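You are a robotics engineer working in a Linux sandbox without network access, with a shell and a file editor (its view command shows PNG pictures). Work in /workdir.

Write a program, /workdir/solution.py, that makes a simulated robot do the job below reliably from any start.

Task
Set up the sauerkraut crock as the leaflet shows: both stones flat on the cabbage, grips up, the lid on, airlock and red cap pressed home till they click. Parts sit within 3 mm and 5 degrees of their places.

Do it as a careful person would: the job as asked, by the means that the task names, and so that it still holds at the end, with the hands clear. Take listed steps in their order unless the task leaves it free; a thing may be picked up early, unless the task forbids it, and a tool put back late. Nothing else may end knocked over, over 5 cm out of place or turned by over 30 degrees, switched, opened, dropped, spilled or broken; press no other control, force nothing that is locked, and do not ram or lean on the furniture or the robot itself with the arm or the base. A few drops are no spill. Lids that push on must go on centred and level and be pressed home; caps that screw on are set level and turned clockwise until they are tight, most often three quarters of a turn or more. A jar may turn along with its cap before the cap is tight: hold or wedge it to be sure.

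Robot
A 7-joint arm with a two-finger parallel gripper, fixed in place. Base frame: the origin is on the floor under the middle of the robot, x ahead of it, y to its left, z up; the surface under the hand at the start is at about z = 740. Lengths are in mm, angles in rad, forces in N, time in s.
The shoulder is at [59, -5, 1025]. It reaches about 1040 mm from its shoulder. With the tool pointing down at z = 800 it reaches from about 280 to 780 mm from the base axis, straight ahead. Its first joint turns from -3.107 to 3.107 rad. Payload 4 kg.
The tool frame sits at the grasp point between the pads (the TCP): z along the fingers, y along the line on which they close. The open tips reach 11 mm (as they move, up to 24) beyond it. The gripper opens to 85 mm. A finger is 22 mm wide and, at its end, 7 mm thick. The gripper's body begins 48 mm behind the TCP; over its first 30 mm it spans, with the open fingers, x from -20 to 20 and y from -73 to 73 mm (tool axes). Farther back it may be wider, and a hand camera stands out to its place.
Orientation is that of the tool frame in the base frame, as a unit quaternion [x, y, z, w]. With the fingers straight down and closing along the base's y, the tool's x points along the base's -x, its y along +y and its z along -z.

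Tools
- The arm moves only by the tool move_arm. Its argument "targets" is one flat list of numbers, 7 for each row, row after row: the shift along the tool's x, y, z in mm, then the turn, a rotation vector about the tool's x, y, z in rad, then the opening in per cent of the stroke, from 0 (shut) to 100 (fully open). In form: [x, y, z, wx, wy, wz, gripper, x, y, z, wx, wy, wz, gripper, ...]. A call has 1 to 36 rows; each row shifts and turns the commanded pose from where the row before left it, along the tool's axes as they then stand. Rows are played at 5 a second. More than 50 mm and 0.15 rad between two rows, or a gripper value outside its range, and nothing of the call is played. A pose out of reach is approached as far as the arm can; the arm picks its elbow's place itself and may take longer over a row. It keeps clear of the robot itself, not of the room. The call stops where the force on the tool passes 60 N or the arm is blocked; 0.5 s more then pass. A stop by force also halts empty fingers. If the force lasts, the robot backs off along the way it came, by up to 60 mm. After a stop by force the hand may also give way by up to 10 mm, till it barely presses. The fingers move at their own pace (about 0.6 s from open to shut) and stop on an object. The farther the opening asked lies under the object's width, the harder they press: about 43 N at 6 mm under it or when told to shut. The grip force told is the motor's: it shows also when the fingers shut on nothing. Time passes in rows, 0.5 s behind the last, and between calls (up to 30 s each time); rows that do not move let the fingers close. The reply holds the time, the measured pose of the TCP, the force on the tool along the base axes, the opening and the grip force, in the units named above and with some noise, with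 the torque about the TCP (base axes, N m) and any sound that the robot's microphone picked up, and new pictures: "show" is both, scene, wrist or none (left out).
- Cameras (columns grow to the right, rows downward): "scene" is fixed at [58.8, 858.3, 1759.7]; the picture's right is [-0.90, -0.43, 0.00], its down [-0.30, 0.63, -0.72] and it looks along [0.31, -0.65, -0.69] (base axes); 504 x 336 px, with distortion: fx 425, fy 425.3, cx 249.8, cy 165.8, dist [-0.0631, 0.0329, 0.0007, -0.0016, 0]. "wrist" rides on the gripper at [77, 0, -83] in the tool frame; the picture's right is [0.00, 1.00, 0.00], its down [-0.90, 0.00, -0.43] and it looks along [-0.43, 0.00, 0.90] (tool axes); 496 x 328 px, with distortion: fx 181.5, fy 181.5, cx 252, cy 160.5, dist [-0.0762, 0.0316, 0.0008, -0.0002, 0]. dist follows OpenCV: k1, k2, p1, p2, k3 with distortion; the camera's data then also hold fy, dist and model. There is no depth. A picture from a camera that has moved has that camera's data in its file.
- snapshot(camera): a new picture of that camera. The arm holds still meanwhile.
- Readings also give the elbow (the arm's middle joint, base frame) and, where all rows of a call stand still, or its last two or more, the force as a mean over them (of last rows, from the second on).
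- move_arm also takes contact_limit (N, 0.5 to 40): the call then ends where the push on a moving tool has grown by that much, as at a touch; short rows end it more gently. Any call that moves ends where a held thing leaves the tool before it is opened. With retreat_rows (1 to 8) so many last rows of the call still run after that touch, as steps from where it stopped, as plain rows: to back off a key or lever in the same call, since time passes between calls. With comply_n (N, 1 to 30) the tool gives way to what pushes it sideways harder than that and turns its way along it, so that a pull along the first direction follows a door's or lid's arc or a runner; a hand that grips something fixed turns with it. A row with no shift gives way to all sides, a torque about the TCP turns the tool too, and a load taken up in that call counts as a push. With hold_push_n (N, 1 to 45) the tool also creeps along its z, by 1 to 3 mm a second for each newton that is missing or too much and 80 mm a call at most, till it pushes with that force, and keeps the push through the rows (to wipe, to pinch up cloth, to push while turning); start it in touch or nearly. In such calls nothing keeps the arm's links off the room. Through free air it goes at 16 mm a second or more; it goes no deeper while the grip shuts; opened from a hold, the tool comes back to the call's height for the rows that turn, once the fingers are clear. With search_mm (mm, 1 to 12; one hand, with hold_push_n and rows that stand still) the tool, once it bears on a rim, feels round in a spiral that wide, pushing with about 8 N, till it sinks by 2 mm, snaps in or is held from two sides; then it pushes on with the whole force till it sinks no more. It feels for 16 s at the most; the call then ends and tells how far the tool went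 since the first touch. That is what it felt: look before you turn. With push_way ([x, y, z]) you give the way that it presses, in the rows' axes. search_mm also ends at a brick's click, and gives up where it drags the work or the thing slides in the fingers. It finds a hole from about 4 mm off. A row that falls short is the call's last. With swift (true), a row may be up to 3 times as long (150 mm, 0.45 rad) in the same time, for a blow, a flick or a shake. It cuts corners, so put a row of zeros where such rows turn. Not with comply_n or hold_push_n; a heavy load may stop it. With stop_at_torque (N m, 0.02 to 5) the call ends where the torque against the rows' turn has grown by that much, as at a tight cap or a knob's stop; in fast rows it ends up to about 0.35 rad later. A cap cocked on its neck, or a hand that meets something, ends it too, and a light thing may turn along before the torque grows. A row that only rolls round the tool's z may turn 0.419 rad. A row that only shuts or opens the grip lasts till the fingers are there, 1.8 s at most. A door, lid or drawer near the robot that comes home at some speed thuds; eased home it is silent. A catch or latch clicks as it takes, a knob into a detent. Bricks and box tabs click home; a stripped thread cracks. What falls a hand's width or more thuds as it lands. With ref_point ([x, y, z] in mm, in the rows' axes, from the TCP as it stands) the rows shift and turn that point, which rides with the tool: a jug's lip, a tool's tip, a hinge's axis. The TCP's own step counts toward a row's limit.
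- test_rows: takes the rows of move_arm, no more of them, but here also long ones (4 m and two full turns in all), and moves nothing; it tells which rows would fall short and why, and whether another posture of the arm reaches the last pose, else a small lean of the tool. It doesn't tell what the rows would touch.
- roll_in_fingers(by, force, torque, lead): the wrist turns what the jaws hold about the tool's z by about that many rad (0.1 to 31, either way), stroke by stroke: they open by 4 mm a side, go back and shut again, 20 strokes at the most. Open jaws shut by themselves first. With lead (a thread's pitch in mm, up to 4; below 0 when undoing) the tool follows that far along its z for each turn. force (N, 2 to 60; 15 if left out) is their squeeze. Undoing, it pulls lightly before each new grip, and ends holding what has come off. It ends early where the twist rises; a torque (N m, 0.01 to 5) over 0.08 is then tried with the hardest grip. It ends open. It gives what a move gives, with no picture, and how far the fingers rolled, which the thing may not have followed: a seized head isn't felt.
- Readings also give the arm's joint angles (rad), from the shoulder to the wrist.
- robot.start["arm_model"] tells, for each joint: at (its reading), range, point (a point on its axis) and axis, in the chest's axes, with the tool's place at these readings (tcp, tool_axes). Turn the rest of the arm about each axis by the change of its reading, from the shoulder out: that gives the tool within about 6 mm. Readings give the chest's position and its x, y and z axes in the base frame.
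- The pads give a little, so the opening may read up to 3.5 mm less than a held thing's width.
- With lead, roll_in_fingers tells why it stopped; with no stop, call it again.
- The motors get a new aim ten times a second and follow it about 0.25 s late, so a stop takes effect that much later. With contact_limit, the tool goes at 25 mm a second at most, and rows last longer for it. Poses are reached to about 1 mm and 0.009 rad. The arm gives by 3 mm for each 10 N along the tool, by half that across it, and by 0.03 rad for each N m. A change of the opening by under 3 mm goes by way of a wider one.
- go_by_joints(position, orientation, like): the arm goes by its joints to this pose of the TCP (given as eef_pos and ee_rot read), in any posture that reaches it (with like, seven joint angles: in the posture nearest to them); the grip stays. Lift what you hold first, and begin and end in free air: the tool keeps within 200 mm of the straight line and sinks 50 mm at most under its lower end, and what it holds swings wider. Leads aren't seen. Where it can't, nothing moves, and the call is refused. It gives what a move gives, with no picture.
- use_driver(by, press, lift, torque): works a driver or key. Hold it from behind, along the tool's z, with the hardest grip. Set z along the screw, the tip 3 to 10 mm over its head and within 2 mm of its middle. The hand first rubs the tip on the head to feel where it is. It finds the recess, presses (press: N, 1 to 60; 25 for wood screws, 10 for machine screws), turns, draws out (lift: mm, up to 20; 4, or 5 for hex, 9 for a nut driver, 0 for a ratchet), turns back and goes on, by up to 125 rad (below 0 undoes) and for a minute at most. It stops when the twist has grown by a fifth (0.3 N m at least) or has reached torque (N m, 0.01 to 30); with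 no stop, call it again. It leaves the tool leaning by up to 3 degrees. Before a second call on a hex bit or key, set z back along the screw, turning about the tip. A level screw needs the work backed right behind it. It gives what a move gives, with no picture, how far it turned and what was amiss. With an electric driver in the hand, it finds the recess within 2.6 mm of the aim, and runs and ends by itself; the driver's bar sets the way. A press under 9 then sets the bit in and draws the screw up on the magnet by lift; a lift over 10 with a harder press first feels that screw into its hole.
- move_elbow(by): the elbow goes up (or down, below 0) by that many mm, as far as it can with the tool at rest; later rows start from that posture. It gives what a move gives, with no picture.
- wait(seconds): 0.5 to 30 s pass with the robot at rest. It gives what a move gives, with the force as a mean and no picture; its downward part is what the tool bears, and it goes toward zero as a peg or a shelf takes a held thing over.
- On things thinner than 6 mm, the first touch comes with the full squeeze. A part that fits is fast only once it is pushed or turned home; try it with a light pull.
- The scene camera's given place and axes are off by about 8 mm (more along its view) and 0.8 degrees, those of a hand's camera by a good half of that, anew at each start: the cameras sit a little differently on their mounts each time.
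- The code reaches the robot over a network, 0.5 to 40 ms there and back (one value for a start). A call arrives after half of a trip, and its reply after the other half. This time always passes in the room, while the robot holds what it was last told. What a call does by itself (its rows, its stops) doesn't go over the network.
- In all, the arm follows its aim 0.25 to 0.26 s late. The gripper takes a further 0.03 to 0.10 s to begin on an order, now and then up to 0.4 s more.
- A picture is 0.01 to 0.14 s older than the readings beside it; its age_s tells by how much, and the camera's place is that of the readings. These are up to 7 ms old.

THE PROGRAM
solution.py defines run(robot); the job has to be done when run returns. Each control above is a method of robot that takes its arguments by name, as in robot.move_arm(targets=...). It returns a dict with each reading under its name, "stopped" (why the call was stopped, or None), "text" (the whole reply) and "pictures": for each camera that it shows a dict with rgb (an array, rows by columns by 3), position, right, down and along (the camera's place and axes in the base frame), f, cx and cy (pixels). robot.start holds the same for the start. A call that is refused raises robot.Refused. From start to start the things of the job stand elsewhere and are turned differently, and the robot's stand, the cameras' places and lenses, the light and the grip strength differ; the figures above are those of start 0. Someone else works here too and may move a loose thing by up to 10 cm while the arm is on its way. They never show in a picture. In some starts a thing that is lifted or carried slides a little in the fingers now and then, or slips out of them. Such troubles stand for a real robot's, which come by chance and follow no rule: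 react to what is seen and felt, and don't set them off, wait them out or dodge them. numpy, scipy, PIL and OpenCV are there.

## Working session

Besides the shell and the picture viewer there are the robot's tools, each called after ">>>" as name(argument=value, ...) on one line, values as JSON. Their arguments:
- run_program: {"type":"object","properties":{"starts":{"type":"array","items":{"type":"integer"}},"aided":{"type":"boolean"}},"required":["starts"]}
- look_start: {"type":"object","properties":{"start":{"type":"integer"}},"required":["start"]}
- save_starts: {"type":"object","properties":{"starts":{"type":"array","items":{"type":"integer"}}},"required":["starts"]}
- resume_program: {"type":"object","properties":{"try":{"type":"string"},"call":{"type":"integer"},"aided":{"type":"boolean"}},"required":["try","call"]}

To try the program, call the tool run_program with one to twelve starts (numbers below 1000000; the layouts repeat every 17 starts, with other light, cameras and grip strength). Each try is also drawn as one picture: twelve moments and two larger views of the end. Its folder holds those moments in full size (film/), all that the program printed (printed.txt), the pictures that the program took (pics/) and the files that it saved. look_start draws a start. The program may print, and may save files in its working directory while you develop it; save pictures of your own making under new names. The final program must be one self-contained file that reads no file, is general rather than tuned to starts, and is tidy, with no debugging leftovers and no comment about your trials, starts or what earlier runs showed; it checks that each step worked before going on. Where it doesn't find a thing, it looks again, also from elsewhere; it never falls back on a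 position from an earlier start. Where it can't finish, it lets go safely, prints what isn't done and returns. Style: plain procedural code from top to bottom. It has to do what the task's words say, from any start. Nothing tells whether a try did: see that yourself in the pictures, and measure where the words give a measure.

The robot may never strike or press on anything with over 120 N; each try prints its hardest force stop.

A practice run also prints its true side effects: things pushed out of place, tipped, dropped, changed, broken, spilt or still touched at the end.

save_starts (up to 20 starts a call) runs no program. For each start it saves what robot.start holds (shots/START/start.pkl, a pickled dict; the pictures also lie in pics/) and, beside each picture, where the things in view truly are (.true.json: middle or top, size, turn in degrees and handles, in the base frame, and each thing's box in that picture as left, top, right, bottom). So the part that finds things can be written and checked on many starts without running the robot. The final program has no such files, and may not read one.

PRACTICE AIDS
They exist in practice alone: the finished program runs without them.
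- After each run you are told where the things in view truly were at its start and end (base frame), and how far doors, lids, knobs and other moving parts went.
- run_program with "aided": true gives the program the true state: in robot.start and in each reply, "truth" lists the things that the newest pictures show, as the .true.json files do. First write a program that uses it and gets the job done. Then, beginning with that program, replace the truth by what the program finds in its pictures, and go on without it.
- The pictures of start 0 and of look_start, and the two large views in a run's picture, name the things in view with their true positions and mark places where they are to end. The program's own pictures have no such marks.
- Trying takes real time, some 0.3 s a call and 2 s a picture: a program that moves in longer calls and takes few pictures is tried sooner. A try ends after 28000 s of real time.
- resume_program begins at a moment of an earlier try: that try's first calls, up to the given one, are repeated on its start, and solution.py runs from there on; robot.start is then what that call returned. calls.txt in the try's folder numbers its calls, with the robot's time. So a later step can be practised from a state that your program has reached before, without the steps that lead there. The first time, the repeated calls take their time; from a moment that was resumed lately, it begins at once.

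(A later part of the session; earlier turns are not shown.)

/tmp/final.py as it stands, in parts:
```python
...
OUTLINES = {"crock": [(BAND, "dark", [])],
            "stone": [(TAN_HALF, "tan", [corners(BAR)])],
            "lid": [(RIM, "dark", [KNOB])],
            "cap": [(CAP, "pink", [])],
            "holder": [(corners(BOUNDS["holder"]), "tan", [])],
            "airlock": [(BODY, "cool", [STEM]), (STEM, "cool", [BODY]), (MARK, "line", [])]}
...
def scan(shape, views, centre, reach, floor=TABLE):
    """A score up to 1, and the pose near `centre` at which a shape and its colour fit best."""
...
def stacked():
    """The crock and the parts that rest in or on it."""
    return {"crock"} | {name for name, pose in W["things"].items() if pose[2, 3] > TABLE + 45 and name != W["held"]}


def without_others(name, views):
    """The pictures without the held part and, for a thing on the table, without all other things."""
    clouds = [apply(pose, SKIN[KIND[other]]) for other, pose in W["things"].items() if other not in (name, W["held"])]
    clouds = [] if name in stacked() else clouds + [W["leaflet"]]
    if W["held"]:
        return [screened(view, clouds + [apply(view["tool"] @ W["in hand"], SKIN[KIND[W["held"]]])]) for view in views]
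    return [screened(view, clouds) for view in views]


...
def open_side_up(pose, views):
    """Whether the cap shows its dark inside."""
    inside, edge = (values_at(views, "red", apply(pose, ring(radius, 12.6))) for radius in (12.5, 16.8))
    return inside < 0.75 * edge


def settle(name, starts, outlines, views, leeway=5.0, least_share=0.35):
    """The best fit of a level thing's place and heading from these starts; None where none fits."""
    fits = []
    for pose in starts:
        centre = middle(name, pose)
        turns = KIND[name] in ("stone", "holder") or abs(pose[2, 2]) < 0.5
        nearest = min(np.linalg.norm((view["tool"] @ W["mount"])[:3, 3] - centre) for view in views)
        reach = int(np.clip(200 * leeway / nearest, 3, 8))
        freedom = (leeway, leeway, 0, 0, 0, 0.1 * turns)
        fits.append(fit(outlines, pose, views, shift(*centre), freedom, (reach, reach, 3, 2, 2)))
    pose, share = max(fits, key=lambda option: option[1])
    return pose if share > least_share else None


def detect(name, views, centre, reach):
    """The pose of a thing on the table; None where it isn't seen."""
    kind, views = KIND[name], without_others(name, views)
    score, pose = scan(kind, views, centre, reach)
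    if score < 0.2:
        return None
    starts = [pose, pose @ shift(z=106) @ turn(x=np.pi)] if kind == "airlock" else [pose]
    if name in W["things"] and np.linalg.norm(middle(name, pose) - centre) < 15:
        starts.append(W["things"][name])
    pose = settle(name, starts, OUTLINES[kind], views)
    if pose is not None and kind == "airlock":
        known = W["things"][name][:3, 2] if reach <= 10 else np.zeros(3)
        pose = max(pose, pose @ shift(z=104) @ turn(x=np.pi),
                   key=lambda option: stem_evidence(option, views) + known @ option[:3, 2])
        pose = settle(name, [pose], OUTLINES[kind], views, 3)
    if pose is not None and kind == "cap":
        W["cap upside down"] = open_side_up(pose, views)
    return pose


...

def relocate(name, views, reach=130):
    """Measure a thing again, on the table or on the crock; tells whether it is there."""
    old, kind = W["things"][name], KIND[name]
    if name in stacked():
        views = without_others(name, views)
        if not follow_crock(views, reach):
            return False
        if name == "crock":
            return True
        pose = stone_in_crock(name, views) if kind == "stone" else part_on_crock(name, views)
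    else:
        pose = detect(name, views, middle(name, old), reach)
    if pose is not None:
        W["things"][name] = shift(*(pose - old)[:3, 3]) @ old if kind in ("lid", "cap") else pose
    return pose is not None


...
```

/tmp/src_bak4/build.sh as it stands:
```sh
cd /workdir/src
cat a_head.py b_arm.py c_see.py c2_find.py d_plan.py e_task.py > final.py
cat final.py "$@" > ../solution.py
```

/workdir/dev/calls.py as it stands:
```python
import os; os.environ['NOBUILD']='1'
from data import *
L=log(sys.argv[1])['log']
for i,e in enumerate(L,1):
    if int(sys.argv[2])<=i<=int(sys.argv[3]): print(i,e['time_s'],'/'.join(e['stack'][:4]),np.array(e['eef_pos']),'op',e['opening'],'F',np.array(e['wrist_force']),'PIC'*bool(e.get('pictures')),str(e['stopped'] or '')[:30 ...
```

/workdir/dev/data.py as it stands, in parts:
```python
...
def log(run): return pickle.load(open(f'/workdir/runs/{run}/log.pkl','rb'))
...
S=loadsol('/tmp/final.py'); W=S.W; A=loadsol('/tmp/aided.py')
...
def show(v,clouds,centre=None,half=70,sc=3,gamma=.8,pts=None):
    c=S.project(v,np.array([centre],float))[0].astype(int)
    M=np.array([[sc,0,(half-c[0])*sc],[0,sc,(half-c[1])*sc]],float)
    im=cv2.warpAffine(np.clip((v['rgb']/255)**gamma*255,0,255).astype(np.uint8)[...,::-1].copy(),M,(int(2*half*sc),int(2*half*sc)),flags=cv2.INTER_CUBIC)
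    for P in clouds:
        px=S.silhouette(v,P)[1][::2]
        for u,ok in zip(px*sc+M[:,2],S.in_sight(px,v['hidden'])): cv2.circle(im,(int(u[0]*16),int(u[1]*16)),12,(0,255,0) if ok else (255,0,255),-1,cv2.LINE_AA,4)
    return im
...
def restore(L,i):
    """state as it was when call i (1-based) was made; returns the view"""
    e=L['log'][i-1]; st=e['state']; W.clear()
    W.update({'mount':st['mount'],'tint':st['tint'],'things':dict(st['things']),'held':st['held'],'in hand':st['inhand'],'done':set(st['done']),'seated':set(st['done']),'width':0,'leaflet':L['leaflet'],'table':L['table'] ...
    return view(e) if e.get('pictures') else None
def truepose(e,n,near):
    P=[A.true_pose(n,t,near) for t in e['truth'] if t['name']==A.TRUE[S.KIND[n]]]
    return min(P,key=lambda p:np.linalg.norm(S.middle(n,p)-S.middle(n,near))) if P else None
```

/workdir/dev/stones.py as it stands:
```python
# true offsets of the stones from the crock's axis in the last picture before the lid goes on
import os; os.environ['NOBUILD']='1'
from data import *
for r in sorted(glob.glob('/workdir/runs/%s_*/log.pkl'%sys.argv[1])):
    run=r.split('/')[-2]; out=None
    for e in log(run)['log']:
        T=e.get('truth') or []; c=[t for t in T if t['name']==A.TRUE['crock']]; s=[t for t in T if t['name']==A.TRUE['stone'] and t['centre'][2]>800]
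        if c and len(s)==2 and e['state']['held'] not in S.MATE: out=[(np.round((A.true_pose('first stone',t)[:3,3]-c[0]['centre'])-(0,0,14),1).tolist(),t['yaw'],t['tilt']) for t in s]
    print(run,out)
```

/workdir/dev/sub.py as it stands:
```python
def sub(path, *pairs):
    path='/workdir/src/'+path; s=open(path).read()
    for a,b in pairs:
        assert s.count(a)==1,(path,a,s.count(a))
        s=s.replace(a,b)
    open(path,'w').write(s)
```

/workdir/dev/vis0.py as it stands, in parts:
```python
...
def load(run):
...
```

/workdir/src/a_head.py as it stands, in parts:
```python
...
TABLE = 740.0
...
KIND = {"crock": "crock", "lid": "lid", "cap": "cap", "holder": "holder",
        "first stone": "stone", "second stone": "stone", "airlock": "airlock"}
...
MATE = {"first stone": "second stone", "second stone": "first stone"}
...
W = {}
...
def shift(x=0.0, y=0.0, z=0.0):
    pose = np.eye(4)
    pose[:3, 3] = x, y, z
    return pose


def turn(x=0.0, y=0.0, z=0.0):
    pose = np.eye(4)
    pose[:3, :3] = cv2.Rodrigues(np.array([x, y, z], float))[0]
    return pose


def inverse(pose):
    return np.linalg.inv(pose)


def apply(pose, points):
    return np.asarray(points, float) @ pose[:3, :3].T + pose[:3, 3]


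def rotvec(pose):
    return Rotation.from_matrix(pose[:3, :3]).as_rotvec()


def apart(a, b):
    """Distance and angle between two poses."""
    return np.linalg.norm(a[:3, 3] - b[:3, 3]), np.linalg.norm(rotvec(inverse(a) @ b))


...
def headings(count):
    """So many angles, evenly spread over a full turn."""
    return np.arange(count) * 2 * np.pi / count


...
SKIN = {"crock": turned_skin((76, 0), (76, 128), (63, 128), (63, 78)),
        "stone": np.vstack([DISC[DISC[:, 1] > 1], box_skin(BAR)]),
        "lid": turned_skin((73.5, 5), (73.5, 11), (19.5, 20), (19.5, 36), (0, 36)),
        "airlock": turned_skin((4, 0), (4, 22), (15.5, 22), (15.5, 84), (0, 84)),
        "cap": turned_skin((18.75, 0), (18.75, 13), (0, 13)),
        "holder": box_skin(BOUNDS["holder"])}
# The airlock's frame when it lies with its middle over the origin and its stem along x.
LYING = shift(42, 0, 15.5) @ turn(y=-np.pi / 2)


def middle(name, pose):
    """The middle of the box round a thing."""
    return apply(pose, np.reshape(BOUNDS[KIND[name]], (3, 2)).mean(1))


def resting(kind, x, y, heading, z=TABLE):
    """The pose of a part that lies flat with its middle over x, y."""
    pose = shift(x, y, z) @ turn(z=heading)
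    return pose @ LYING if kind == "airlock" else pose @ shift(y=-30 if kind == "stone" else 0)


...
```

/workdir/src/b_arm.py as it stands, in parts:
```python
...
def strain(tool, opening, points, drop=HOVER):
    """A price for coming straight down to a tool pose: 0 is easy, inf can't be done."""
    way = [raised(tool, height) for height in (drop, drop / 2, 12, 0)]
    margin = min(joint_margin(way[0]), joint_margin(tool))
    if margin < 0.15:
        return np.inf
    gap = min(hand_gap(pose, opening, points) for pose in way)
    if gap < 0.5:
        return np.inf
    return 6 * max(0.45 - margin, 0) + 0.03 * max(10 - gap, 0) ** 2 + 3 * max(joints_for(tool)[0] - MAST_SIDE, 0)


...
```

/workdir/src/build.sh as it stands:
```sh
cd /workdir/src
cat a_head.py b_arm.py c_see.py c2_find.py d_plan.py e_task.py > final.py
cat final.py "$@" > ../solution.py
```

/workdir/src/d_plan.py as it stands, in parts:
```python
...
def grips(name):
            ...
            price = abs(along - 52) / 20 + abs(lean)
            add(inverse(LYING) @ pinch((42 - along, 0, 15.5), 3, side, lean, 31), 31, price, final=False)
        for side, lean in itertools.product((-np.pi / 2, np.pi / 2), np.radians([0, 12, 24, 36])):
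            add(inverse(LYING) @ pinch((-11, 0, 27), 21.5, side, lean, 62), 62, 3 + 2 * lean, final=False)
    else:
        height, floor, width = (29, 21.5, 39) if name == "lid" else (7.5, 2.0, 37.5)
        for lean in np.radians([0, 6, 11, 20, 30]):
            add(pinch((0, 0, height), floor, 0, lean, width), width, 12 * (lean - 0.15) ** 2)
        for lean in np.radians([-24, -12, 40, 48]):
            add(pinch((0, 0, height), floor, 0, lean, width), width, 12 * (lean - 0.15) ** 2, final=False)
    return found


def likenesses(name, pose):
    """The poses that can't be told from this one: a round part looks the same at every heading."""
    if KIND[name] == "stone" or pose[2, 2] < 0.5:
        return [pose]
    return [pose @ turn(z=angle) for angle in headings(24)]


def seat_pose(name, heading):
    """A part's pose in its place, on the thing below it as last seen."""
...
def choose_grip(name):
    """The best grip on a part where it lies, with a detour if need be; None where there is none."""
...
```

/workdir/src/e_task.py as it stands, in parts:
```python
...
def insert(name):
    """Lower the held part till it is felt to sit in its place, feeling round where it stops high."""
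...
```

```bash
cd /workdir/dev; python3 calls.py 029_start103 168 204 | cut -c1-170; cat > /tmp/v.py <<'E'
import os; os.environ['NOBUILD']='1'
import sys; sys.path.insert(0,'/workdir/dev')
from data import *
L=log('029_start103'); ims=[]
for i,e in enumerate(L['log'],1):
    if i>176 and e.get('pictures'):
        v=restore(L,i); t=[t for t in e['truth'] if 'cap' in t['name']]
        if i in(181,197,200,203) or (i>203 and len(ims)<8):
            if t: print(i,t[0])
            ims.append(show(v,[],centre=t[0]['centre'] if t else (544,-232,759),half=60,sc=3))
cv2.imwrite('/workdir/viz/a.png',np.vstack([np.hstack(ims[:4]),np.hstack(ims[4:8])]))
E
python3 /tmp/v.py; python3 stones.py 029
```

```text
168 314.4 look/approach/pick/move [ 401.  -221.8  835.5] op 63.1 F [-0.2  0.2  0. ] PIC 
169 315.2 play/approach/pick/move [ 400.  -223.1  819.6] op 63.1 F [-1.   0.2 -0.2]  
170 316.4 play/approach/pick/move [ 400.3 -223.3  819.9] op 63.1 F [-0.4 -0.1  0.2]  
171 319.7 play/feel/lower/lower [ 400.9 -220.5  765.1] op 63.1 F [ 0.5 -0.2  0.3]  
172 320.4 look/approach/pick/move [ 401.1 -220.7  765.3] op 63.1 F [ 0.9  0.  -0.4] PIC 
173 321.9 fingers/grasp/pick/move [ 401.1 -220.7  765.3] op 38.2 F [-0.4 -0.4  0.1]  
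174 323.4 play/rise/pick/move [ 401.1 -220.   837.1] op 38.2 F [ 0.4  0.5 -0.7]  
175 324.6 play/rise/pick/move [ 401.2 -219.9  836.9] op 38.2 F [ 0.7  0.4 -0.1]  
176 329.4 play/travel/hover/line_up [ 478.8 -229.8 1028.9] op 0.0 F [-0.6  0.5  0.3]  stopped in row 21: the held th
177 330.9 play/rise/let_go/move [ 479.6 -227.8 1099.8] op 0.0 F [0.2 0.7 0.9]  
178 332.1 play/rise/let_go/move [ 479.5 -227.9 1099.3] op 0.0 F [ 0.2 -0.8  0.3]  
179 334.8 play/travel/overlook/search [ 457.4 -215.6 1039.7] op 0.0 F [ 0.8  0.8 -0.5]  
180 336.1 fingers/overlook/search/set_in_place [ 457.2 -216.1 1038.6] op 85.2 F [-0.5 -0.5 -0.1]  
181 336.9 look/overlook/search/set_in_place [ 457.2 -216.  1038.6] op 85.2 F [ 0.  -0.4 -1. ] PIC 
182 338.7 fingers/approach/pick/move [ 457.2 -216.  1038.6] op 64.1 F [-0.5  0.  -0.8]  
183 345.2 play/travel/approach/pick [ 425.4 -220.7  835.8] op 64.1 F [0.1 1.2 0.2]  
184 346.4 play/travel/approach/pick [ 425.2 -220.6  835.9] op 64.1 F [0.1 0.  0. ]  
185 347.1 look/approach/pick/move [ 425.2 -220.6  835.8] op 64.1 F [-0.9  0.6  0.2] PIC 
186 347.9 play/approach/pick/move [ 425.6 -218.7  820.6] op 64.1 F [0.4 1.3 0.3]  
187 349.1 play/approach/pick/move [ 425.6 -218.7  820.6] op 64.1 F [-0.2 -0.3 -0.5]  
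188 352.4 play/feel/lower/lower [ 428.8 -219.5  764.6] op 64.1 F [ 0.4 -0.4 -1.3]  
189 353.1 look/approach/pick/move [ 429.  -219.4  764.9] op 64.1 F [ 0.4 -0.7 -0.3] PIC 
190 354.8 fingers/grasp/pick/move [ 429.  -219.5  765. ] op 37.5 F [ 0.2 -0.2 -0.3]  
191 356.3 play/rise/pick/move [ 430.1 -218.9  835.5] op 37.5 F [ 0.1 -0.3 -0.3]  
192 357.5 play/rise/pick/move [ 429.9 -219.   834.9] op 37.5 F [-0.6 -0.2  0.1]  
193 361.2 play/travel/hover/line_up [ 444.1 -221.7 1030.6] op 0.3 F [ 1.  -0.6 -1. ]  stopped in row 15: the held th
194 362.7 play/rise/let_go/move [ 443.7 -222.5 1101.2] op 0.3 F [ 0.2 -0.2  0.4]  
195 366.4 play/travel/overlook/search [ 418.2 -211.7 1039.1] op 0.3 F [-0.8 -0.9 -0.7]  
196 367.7 fingers/overlook/search/set_in_place [ 418.4 -211.6 1039.2] op 84.7 F [0.2 0.1 0.7]  
197 368.4 look/overlook/search/set_in_place [ 418.4 -211.6 1039.2] op 84.7 F [-0.5  0.4 -0.1] PIC 
198 372.5 play/travel/overlook/search [ 375.3  -92.8 1059.7] op 84.7 F [-0.3 -0.2 -0.5]  
199 373.7 play/travel/overlook/search [ 375.3  -93.3 1059.5] op 84.7 F [ 0.7  0.1 -0.1]  
200 374.4 look/overlook/search/set_in_place [ 375.3  -93.3 1059.5] op 84.7 F [-0.6  0.6  0.6] PIC 
201 378.8 play/travel/overlook/search [ 295.4 -232.  1058.8] op 84.7 F [ 0.3 -0.3  0.2]  
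202 380.0 play/travel/overlook/search [ 295.5 -231.5 1059.2] op 84.7 F [0.6 1.  0.8]  
203 380.7 look/overlook/search/set_in_place [ 295.5 -231.5 1059.1] op 84.7 F [ 0.1  0.7 -0.3] PIC 
204 385.8 play/travel/overlook/look_round [ 499.8  -92.1 1058. ] op 84.7 F [0.5 0.5 0.2]  
181 {'name': 'red airlock cap', 'centre': [425.0, -222.0, 746.0], 'size': [38.0, 38.0, 13.0], 'yaw': -114.0, 'tilt': 0, 'foot_top_z': [740.0, 753.0]}
197 {'name': 'red airlock cap', 'centre': [544.0, -232.0, 759.0], 'size': [38.0, 38.0, 13.0], 'yaw': -94.0, 'tilt': 90, 'foot_top_z': [736.0, 782.0]}
200 {'name': 'red airlock cap', 'centre': [544.0, -232.0, 759.0], 'size': [38.0, 38.0, 13.0], 'yaw': -94.0, 'tilt': 90, 'foot_top_z': [736.0, 782.0]}
203 {'name': 'red airlock cap', 'centre': [544.0, -232.0, 759.0], 'size': [38.0, 38.0, 13.0], 'yaw': -94.0, 'tilt': 90, 'foot_top_z': [736.0, 782.0]}
206 {'name': 'red airlock cap', 'centre': [544.0, -232.0, 759.0], 'size': [38.0, 38.0, 13.0], 'yaw': -94.0, 'tilt': 90, 'foot_top_z': [736.0, 782.0]}
209 {'name': 'red airlock cap', 'centre': [544.0, -232.0, 759.0], 'size': [38.0, 38.0, 13.0], 'yaw': -94.0, 'tilt': 90, 'foot_top_z': [736.0, 782.0]}
211 {'name': 'red airlock cap', 'centre': [544.0, -232.0, 759.0], 'size': [38.0, 38.0, 13.0], 'yaw': -94.0, 'tilt': 90, 'foot_top_z': [736.0, 782.0]}
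214 {'name': 'red airlock cap', 'centre': [544.0, -232.0, 759.0], 'size': [38.0, 38.0, 13.0], 'yaw': -94.0, 'tilt': 90, 'foot_top_z': [736.0, 782.0]}
029_start100 [([-1.0, 1.0, 0.0], -150.0, 0), ([-0.5, -0.2, 0.0], 29.0, 0)]
029_start101 [([0.0, -1.0, 0.0], 0.0, 0), ([0.0, 1.0, 0.0], 180.0, 0)]
029_start102 [([0.8, 1.0, 0.0], 165.0, 0), ([-0.8, -1.0, 0.0], -15.0, 0)]
029_start103 [([1.0, -0.0, 0.0], 150.0, 0), ([-3.0, -1.0, 0.0], -30.0, 0)]
029_start104 [([-1.0, 0.0, 0.0], 0.0, 0), ([-1.0, 1.0, 0.0], 180.0, 0)]
029_start105 [([-0.3, -1.8, 0.0], -16.0, 0), ([0.8, 1.0, 0.0], 165.0, 0)]
029_start132 [([-0.0, -0.8, 0.0], 75.0, 0), ([-2.1, 1.3, 0.0], -104.0, 0)]
029_start149 [([1.0, -0.8, 0.0], 75.0, 0), ([-1.0, 2.8, 0.0], -105.0, 0)]
029_start94 [([0.0, 1.0, 0.0], -90.0, 0), ([1.0, 0.0, 0.0], 90.0, 0)]
029_start95 [([1.0, 1.0, 0.0], 180.0, 0), ([0.5, 0.0, 0.0], -1.0, 0)]
029_start97 [([-0.8, -1.0, 0.0], -15.0, 0), ([-0.2, 1.0, 0.0], 165.0, 0)]
029_start99 [([-1.8, 0.0, 0.0], -15.0, 0), ([-0.2, 1.0, 0.0], 165.0, 0)]
```

View /workdir/viz/a.png

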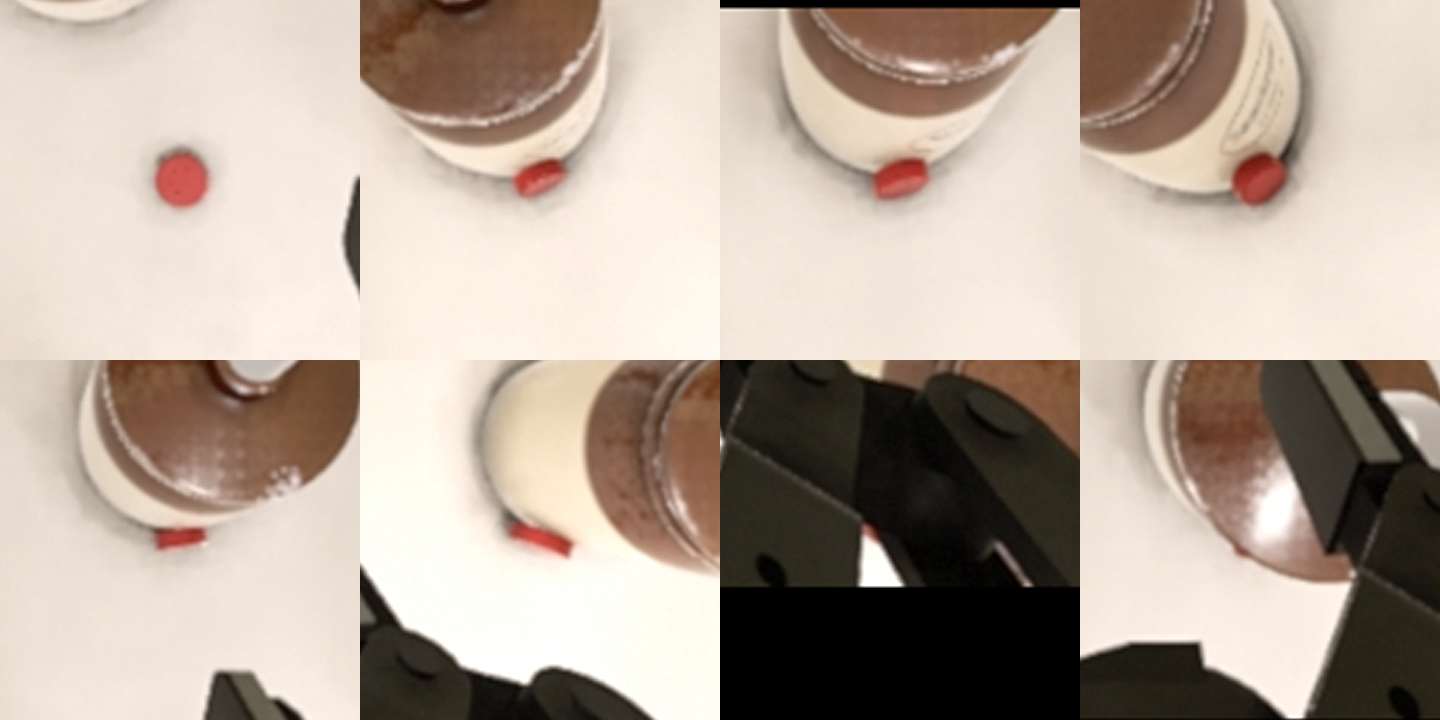

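```bash
cd /workdir/dev; python3 - <<'E'
from sub import sub
sub('a_head.py',
('''LYING = shift(42, 0, 15.5) @ turn(y=-np.pi / 2)
''','''LYING = shift(42, 0, 15.5) @ turn(y=-np.pi / 2)
# The cap's frame when it stands on its edge there.
ON_EDGE = shift(6.5, 0, 18.75) @ turn(y=-np.pi / 2)
'''),
('''def resting(kind,''','''def level(pose):
    """Whether a thing's axis points up."""
    return pose[2, 2] > 0.5


def resting(kind,'''))
sub('c2_find.py',
('''    clouds = [apply(pose, SKIN[KIND[other]]) for other, pose in W["things"].items() if other not in (name, W["held"])]
    clouds = [] if name in stacked() else clouds + [W["leaflet"]]
''','''    clouds = {other: apply(pose, SKIN[KIND[other]]) for other, pose in W["things"].items()
              if other not in (name, W["held"])}
    # The red cap shows well in front of the crock's pale foot.
    if name == "cap" and "crock" in clouds:
        clouds["crock"] = clouds["crock"][clouds["crock"][:, 2] > TABLE + 70]
    clouds = [] if name in stacked() else [*clouds.values(), W["leaflet"]]
'''),
('''turns = KIND[name] in ("stone", "holder") or abs(pose[2, 2]) < 0.5''','''turns = KIND[name] in ("stone", "holder") or not level(pose)'''),
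('''    """The best fit of a level thing's place and heading from these starts; None where none fits."""''',
'''    """The best fit of a resting thing's place and heading from these starts; None where none fits."""'''),
('''    pose = settle(name, starts, OUTLINES[kind], views)
    if pose is not None and kind == "airlock":''','''    pose = settle(name, starts, OUTLINES[kind], views)
    if kind == "cap" and settle(name, starts, OUTLINES[kind], views, least_share=0.75) is None:
        x, y, _ = scan(kind, views, starts[0][:3, 3], 30, TABLE + 12)[1][:3, 3]
        starts += [shift(x, y, TABLE) @ turn(z=angle / 2) @ ON_EDGE for angle in headings(10)]
        pose = settle(name, starts, OUTLINES[kind], views)
    if pose is not None and kind == "airlock":'''),
('''W["cap upside down"] = open_side_up(pose, views)''','''W["cap upside down"] = level(pose) and open_side_up(pose, views)'''),
('''        W["things"][name] = shift(*(pose - old)[:3, 3]) @ old if kind in ("lid", "cap") else pose
''','''        W["things"][name] = min(likenesses(name, pose), key=lambda like: apart(like, old)[1])
'''),
('''def relocate(name, views, reach=130):''','''def likenesses(name, pose):
    """The poses that can't be told from this one: a round part looks the same at every heading."""
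    if name == "cap" and not level(pose):
        return [pose @ flip @ turn(z=angle) for flip in (shift(), shift(z=13) @ turn(x=np.pi)) for angle in headings(2)]
    return [pose @ turn(z=angle) for angle in headings(24 if name not in MATE and level(pose) else 1)]


def relocate(name, views, reach=130):'''))
sub('d_plan.py',
('''def likenesses(name, pose):
    """The poses that can't be told from this one: a round part looks the same at every heading."""
    if KIND[name] == "stone" or pose[2, 2] < 0.5:
        return [pose]
    return [pose @ turn(z=angle) for angle in headings(24)]


''',''),
('np.radians([-24, -12, 40, 48])','np.radians([-24, -12, 40, 48] + [-42, -38] * (name == "cap"))'))
sub('b_arm.py',
('''    if margin < 0.15:
''','''    if margin < 0.15 or tool[2, 2] > -0.6:
'''))
E
cd ..; sh src/build.sh shim_log.py shim_check.py; cp src/final.py /tmp/final.py; cat > /tmp/v2.py <<'E'
import os; os.environ['NOBUILD']='1'
import sys; sys.path.insert(0,'/workdir/dev')
from data import *
L=log('029_start103')
for i,e in enumerate(L['log'],1):
    if i>190 and e.get('pictures'):
        v=restore(L,i); W['bearing']=-.3
        ok=S.relocate('cap',[v],160); P=W['things']['cap']
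        print(i,ok,S.middle('cap',P)-(544,-232,759) if ok else '',np.round(P[:3,2]*10),W.get('cap upside down'))
        if i==197:
            W["work area"]=S.ConvexHull([S.middle(n,p)[:2] for n,p in L['log'][30]['state']['things'].items()],qhull_options='QJ').equations
            g=S.choose_grip('cap'); print(g and (g['price'],g['opening'],(g['like']@g['pose'])[:3,2:].T,S.middle('cap',g['detour'])))
E
python3 /tmp/v2.py; cd dev; cat st3.py; python3 st3.py 029 | grep "start1[034][2349]"
```

```text
197 True [ 12.6  -0.4 -12.5] [ 0.  0. 10.] False
None
200 True [ 2.6  0.1 -0.2] [-10.   0.   0.] False
203 True [ 2.1 -0.6 -0.2] [-10.   0.   0.] False
206 True [ 12.8  -4.6 -12.5] [ 0.  0. 10.] False
209 True [ 2.   1.3 -0.2] [-10.   0.   0.] False
211 False  [ 0.  0. 10.] None
214 False  [ 0.  0. 10.] None
217 False  [ 0.  0. 10.] None
220 True [ 2.8 -0.2 -0.2] [10. -2.  0.] False
223 True [ 2.7  0.8 -0.2] [-10.   0.   0.] False
226 False  [ 0.  0. 10.] None
228 False  [ 0.  0. 10.] None
231 False  [ 0.  0. 10.] None
234 False  [ 0.  0. 10.] None
236 True [ 13.6  -4.5 -12.5] [ 0.  0. 10.] False
239 True [ 13.1   1.2 -12.5] [ 0.  0. 10.] False
242 True [ 3.1  0.7 -0.2] [-10.   1.   0.] False
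245 False  [ 0.  0. 10.] None
248 False  [ 0.  0. 10.] None
250 False  [ 0.  0. 10.] None
253 True [ 2.7 -0.9 -0.2] [-10.   0.   0.] False
256 True [ 11.8  -3.4 -12.5] [ 0.  0. 10.] False
# error budget of the stones' placement
import os; os.environ['NOBUILD']='1'
from data import *
from scipy.spatial.transform import Rotation as R
rows=[]
def toolof(e):
    tool=S.shift(*e['eef_pos']); tool[:3,:3]=R.from_quat(e['ee_rot']).as_matrix(); return tool
for r in sorted(glob.glob('/workdir/runs/0[2-9][0-9]_*/log.pkl')):
    run=r.split('/')[-2]
    if run[:3]<sys.argv[1]: continue
    L=log(run)['log']
    for i,e in enumerate(L):
        if e['stack'][:2]==['fingers','let_go'] and 840<e['eef_pos'][2]<875 and L[i-1]['state']['held'] in S.MATE:
            p=L[i-1]; st=p['state']; n=st['held']; tool=toolof(p); b=tool@st['inhand']; cb=st['things']['crock'][:3,3]
            nxt=[x for x in L[i:] if x.get('pictures')][0]
            T=nxt.get('truth') or []; s=[t for t in T if t['name']==A.TRUE['stone']]; c=[t for t in T if t['name']==A.TRUE['crock']]
            if not(s and c): continue
            t=min(s,key=lambda t:np.linalg.norm(np.array(t['centre'])-e['eef_pos'])); tp=A.true_pose('first stone',t); Rt=b[:3,:3].T
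            ce=(Rt@(cb-c[0]['centre']))[:2]; te=(Rt@(b[:3,3]-cb))[:2]; he=(Rt@(tp[:3,3]-b[:3,3]))[:2]; tot=(Rt@(tp[:3,3]-c[0]['centre']))[:2]
            k=L.index(nxt); af=L[k+1]['state']['things']; me=(Rt@(af[n][:3,3]-af['crock'][:3,3]))[:2]
            print(run[4:],n[:3],'r%.0f'%S.polar(cb)[1],'crock',ce,'tool',te,'hand',he,'total',tot,'measured',me,'wide' if p['opening']>30 else '')
            rows.append(np.r_[ce,te,he,tot,me,me-tot])
rows=np.array(rows); np.set_printoptions(precision=2); print(rows.mean(0),rows.std(0),sep='\n')
start102 fir r358 crock [0.3 0.1] tool [-0.3 -0.5] hand [-0.7  0.2] total [-0.7 -0.2] measured [-0.5 -1.3] 
start102 sec r358 crock [-0.2 -0.7] tool [-0.8  0.4] hand [0.2 0.2] total [-0.8 -0.1] measured [0.4 0.1] 
start103 fir r617 crock [ 0.  -0.3] tool [-0.6 -1.3] hand [-1.5 -0.8] total [-2.1 -2.4] measured [-1.9 -1.8] 
start103 sec r618 crock [-0.   0.3] tool [-0.8 -0.2] hand [-0.1 -0.7] total [-0.9 -0.5] measured [-1.2 -1. ] 
start104 fir r643 crock [ 0.9 -0.6] tool [0.1 0.2] hand [0.1 0.4] total [1. 0.] measured [ 0.9 -0.5] 
start104 sec r643 crock [-1.   0.1] tool [0.4 0.1] hand [ 0.2 -0.2] total [-0.4 -0. ] measured [-0.1 -0.4] 
start132 fir r626 crock [-0.4  0.4] tool [ 0.4 -0.1] hand [ 0.3 -0.2] total [0.3 0. ] measured [ 0.1 -0.6] 
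start132 sec r626 crock [-0.1 -1. ] tool [ 0.1 -0.6] hand [-1.   0.2] total [-0.9 -1.4] measured [-0.2 -1.3] 
start149 fir r626 crock [-0.1  0.2] tool [ 0.1 -0. ] hand [-0.6 -0.4] total [-0.7 -0.2] measured [-0.5 -0.9] 
start149 sec r626 crock [ 0.4 -0.9] tool [-0.7 -0.5] hand [-1.3 -0. ] total [-1.5 -1.4] measured [-1.7 -1.1] 
```

```bash
cd /workdir/dev; python3 calls.py 029_start103 24 56 | cut -c1-130; python3 calls.py 029_start103 83 100 | cut -c1-130;  cat > /tmp/v.py <<'E'
import os; os.environ['NOBUILD']='1'
import sys; sys.path.insert(0,'/workdir/dev')
from data import *
L=log('029_start103'); ims=[]
for i,e in enumerate(L['log'],1):
    if 22<i<100 and e.get('pictures') and i not in range(56,82):
        v=restore(L,i); P=L['log'][i]['state']['things']['first stone']
        if W['held']=='first stone': P=W['tool']@L['log'][i]['state']['inhand']
        cb=L['log'][i]['state']['things']['crock'][:3,3]
        T=truepose(e,'first stone',P); print(i,W['held'],'err',(P-T)[:3,3] if T is not None else None,'rel crock',P[:2,3]-cb[:2])
        ims.append(show(v,[S.apply(P,S.HALF),S.apply(P,S.BAR_TOP)],centre=S.middle('first stone',P),half=125,sc=1.5))
ims+=[ims[0]*0]*8
cv2.imwrite('/workdir/viz/a.png',np.vstack([np.hstack(ims[:4]),np.hstack(ims[4:8])]))
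E
python3 /tmp/v.py
```

```text
24 44.9 look/overlook/look_round/survey [ 387.9 -308.4 1060.2] op 85.4 F [-0.4 -0.6  0.5] PIC 
25 54.6 fingers/approach/pick/move [ 387.9 -308.4 1060.1] op 40.8 F [-0.4 -0.1  0.2]  
26 59.6 play/travel/approach/pick [ 622.2 -418.3  855.8] op 40.8 F [ 0.  -0.5  0.3]  
27 60.8 play/travel/approach/pick [ 622.  -418.1  855.4] op 40.8 F [-0.5  0.   0.8]  
28 61.5 look/approach/pick/move [ 622.  -418.1  855.5] op 40.8 F [0.2 0.  0.4] PIC 
29 62.4 play/approach/pick/move [ 620.5 -420.5  841.7] op 40.8 F [ 0.6 -0.3 -0.3]  
30 65.7 play/feel/lower/lower [ 620.1 -421.   785.3] op 40.8 F [ 0.   0.1 -0.4]  
31 66.4 look/approach/pick/move [ 620.4 -421.3  785.8] op 40.8 F [-0.9 -0.1  0.3] PIC 
32 67.4 fingers/grasp/pick/move [ 620.6 -421.   785.1] op 13.7 F [ 0.5 -0.1  0.3]  
33 68.9 play/rise/pick/move [ 621.1 -421.8  854.1] op 13.7 F [ 0.4  0.4 -1.8]  
34 70.1 play/rise/pick/move [ 621.2 -421.9  854.2] op 13.7 F [ 0.5 -0.2 -1.4]  
35 74.7 play/travel/hover/line_up [ 606.4 -204.8  941.7] op 13.7 F [ 0.1 -0.3 -1.3]  
36 75.9 play/travel/hover/line_up [ 606.4 -204.8  942.2] op 13.7 F [-0.4 -0.2 -2.7]  
37 76.6 look/hover/line_up/insert [ 606.4 -204.8  942.2] op 13.7 F [-0.1 -0.7 -2.8] PIC 
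38 77.8 play/travel/insert/move [ 635.5 -224.6  929.6] op 13.7 F [ 0.  -0.5 -2.4]  
39 79.0 play/travel/insert/move [ 635.4 -224.3  929.9] op 13.7 F [-0.9  0.5 -1.6]  
40 79.9 play/trim/insert/move [ 635.5 -224.2  931.2] op 13.7 F [ 0.4 -0.5 -2.9]  
41 85.1 play/feel/lower/lower [ 637.3 -223.4  870.8] op 13.7 F [ 0.7 -0.8 -1.7]  stopped in row 23: the force o
42 86.0 play/trim/bed_in/insert [ 635.7 -224.6  873. ] op 13.7 F [ 0.4  0.1 -2.5]  
43 87.4 play/feel/lower/lower [ 635.2 -223.8  870.6] op 13.7 F [ 0.4 -0.4 -2.3]  stopped in row 4: the force on
44 88.3 fingers/let_go/move/set_in_place [ 635.3 -223.9  870.8] op 25.2 F [-0.5  0.4  0.5]  
45 89.8 play/rise/let_go/move [ 635.2 -223.4  942. ] op 25.2 F [ 0.5  0.4 -0.1]  
46 91.0 play/rise/let_go/move [ 635.3 -223.5  942. ] op 25.2 F [ 0.1 -0.3 -0.3]  
47 92.5 play/travel/overlook/search [ 600.6 -237.7  948.6] op 25.2 F [-0.9 -0.7 -0.1]  
48 93.7 play/travel/overlook/search [ 600.6 -237.6  948.6] op 25.2 F [-0.3 -0.9  0.2]  
49 94.8 fingers/overlook/search/set_in_place [ 600.6 -237.7  948.5] op 85.3 F [ 0.2  0.  -0.8]  
50 95.5 look/overlook/search/set_in_place [ 600.6 -237.7  948.5] op 85.3 F [-0.6  0.2  0.8] PIC 
51 97.0 fingers/approach/pick/move [ 600.6 -237.7  948.5] op 40.3 F [ 1.  -0.4 -0.6]  
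52 104.7 play/travel/approach/pick [738.6 199.  862.9] op 40.3 F [-0.2  0.2  0.5]  
53 105.4 play/travel/approach/pick [739.5 198.6 854.7] op 40.3 F [ 0.2  0.1 -0.6]  
54 106.6 play/travel/approach/pick [739.5 198.9 855.1] op 40.3 F [0.3 0.  0.9]  
55 107.3 look/approach/pick/move [739.4 198.9 855. ] op 40.3 F [ 0.  -0.1  0.2] PIC 
56 108.2 play/approach/pick/move [736.7 198.9 840.3] op 40.3 F [-2.2  0.5  0.3]  
83 153.2 play/feel/lower/lower [ 612.1 -269.9  867.3] op 13.9 F [-1.4  0.7 -0.9]  stopped in row 3: the force on
84 154.1 play/trim/bed_in/insert [ 612.3 -268.5  869.6] op 13.9 F [ 0.3 -0.6 -2.3]  
85 155.5 play/feel/lower/lower [ 612.5 -269.   867.6] op 13.9 F [-0.3 -0.1 -1. ]  stopped in row 4: the force on
86 156.7 play/feel/lower/lower [ 612.  -269.2  867.2] op 13.9 F [0.6 0.  0. ]  stopped in row 4: the force on
87 157.7 fingers/let_go/move/set_in_place [ 612.  -269.   867.5] op 25.2 F [-0.8  0.4  0.9]  
88 159.2 play/rise/let_go/move [ 611.4 -267.5  938.3] op 25.2 F [ 0.4  0.3 -0.2]  
89 160.4 play/rise/let_go/move [ 611.4 -267.5  937.9] op 25.2 F [ 0.1 -0.1  0. ]  
90 162.1 play/travel/overlook/search [ 601.3 -237.   946.7] op 25.2 F [ 0.2 -0.3 -0.5]  
91 163.3 play/travel/overlook/search [ 601.3 -237.5  946.6] op 25.2 F [-0.3  0.3  0.2]  
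92 164.4 fingers/overlook/search/set_in_place [ 601.3 -237.4  946.5] op 85.1 F [ 0.   0.  -0.5]  
93 165.1 look/overlook/search/set_in_place [ 601.3 -237.4  946.5] op 85.1 F [-0.4  0.2  0.7] PIC 
94 166.0 play/travel/overlook/search [ 600.2 -237.1  946.3] op 85.1 F [0.5 0.3 0.7]  
95 167.2 play/travel/overlook/search [ 600.2 -237.1  946.2] op 85.1 F [-0.4  0.3  0.2]  
96 168.0 look/overlook/search/set_in_place [ 600.2 -237.   946.2] op 85.1 F [0.4 0.6 0. ] PIC 
97 168.9 play/travel/overlook/search [ 600.6 -236.1  947.8] op 85.1 F [-0.1 -0.7 -0.5]  
98 169.6 look/overlook/search/set_in_place [ 600.6 -236.1  947.7] op 85.1 F [-0.8 -0.5  0. ] PIC 
99 172.0 fingers/approach/pick/move [ 600.6 -236.1  947.7] op 65.1 F [0.  0.5 0.1]  
100 176.7 play/travel/approach/pick [600.3   0.2 853.3] op 65.1 F [ 0.1 -0.2 -0.4]  
24 None err [2.2 0.1 0. ] rel crock [ -18.3 -194.9]
28 None err [ 2.6 -0.8  0. ] rel crock [ -17.9 -195.8]
31 None err [ 1.8 -0.9  0. ] rel crock [ -18.6 -195.9]
37 first stone err [ 1.5 -0.5 -0.7] rel crock [-30.1  19.2]
50 None err [0.7 0.4 0. ] rel crock [-2.3 -0.2]
55 None err [0.7 0.4 0. ] rel crock [-2.3 -0.2]
93 None err [0.7 0.6 0. ] rel crock [-2.3 -0.2]
96 None err [0.6 0.6 0. ] rel crock [-2.2 -0.2]
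98 None err [0.6 0.6 0. ] rel crock [-2.2 -0.2]
```

View /workdir/viz/a.png

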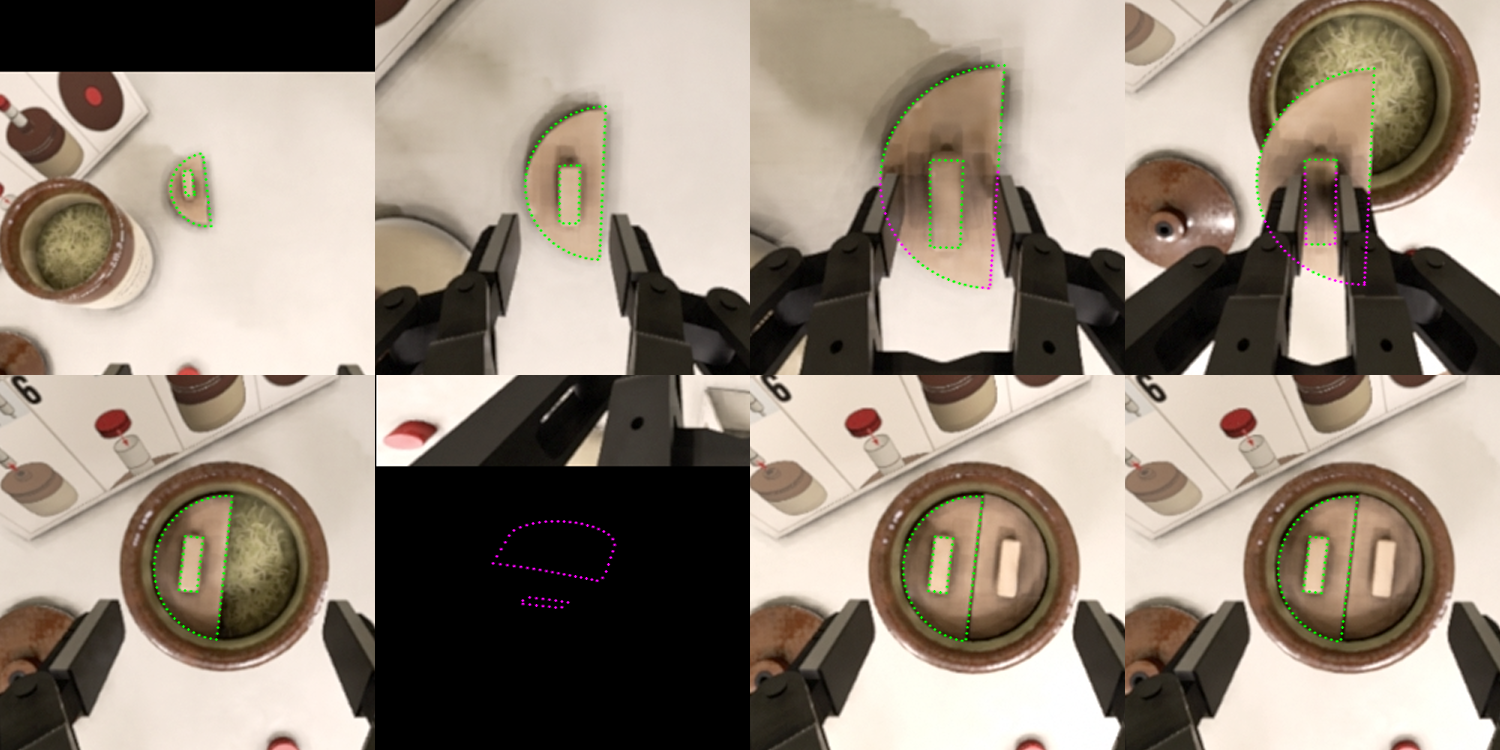

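```bash
cd /workdir/dev; cat > es2.py <<'E'
# stone on the table: outline variants at the hover look and the near look
import os; os.environ['NOBUILD']='1'
from data import *
base=list(S.OUTLINES['stone']); bar=[(S.BAR_TOP,'light',[])]
V={'now':base,'+bar':base+bar,'+2bar':base+bar*2,'+3bar':base+bar*3,'bar':bar}
E={(k,n):[] for k in V for n in (0,1)}; miss={k:0 for k in E}
for r in sorted(glob.glob('/workdir/runs/02[3579]_*/log.pkl')):
    L=pickle.load(open(r,'rb'))
    for i,e in enumerate(L['log'][:-1],1):
        if e.get('pictures') and e['stack'][1]=='approach' and 'lid' not in e['state']['done']:
            st=L['log'][i]['state']['things']
            n=min(S.MATE,key=lambda n:np.linalg.norm(S.middle(n,st[n])[:2]-e['eef_pos'][:2]))
            if np.linalg.norm(S.middle(n,st[n])[:2]-e['eef_pos'][:2])>30 or st[n][2,3]>745: continue
            v=restore(L,i); T=truepose(e,n,st[n]); near=int(e['eef_pos'][2]<810)
            if T is None or S.apart(T,st[n])[0]>8: continue
            vs=S.without_others(n,[v])
            for k,o in V.items():
                P=S.settle(n,[st[n]],o,vs)
                if P is None: miss[k,near]+=1; continue
                d=S.inverse(T)@P; E[k,near].append(np.r_[(S.apply(d,(0,30,0))-(0,30,0))[:2],np.degrees(S.rotvec(d)[2])])
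np.set_printoptions(precision=2)
for k,e in E.items():
    e=np.array(e); print(k,len(e),miss[k],'mean',e.mean(0),'sd',e.std(0),'max',np.abs(e).max(0))
E
python3 es2.py
```

```text
('now', 0) 103 0 mean [ 0.08 -0.31 -0.1 ] sd [1.34 0.66 1.56] max [ 7.66  2.1  13.64]
('now', 1) 93 0 mean [-0.06 -0.6   0.18] sd [0.63 0.55 1.12] max [2.22 1.66 2.74]
('+bar', 0) 103 0 mean [ 0.02 -0.15  0.08] sd [0.96 0.48 0.71] max [2.26 1.3  3.16]
('+bar', 1) 93 0 mean [-0.05 -0.36  0.17] sd [0.64 0.57 1.01] max [2.36 1.53 2.3 ]
('+2bar', 0) 103 0 mean [-0.01 -0.05  0.14] sd [0.88 0.42 0.65] max [1.86 1.04 2.24]
('+2bar', 1) 93 0 mean [-0.09 -0.26  0.19] sd [0.67 0.6  1.22] max [2.06 1.38 3.89]
('+3bar', 0) 103 0 mean [-0.01 -0.    0.12] sd [0.85 0.4  0.58] max [1.78 1.06 1.48]
('+3bar', 1) 93 0 mean [-0.08 -0.12  0.1 ] sd [0.96 0.63 1.47] max [2.64 1.65 4.06]
('bar', 0) 103 0 mean [0.   0.08 0.12] sd [1.14 0.4  0.69] max [7.86 1.08 2.55]
('bar', 1) 93 0 mean [0.05 0.1  0.16] sd [1.95 0.61 2.04] max [4.74 1.38 4.37]
```

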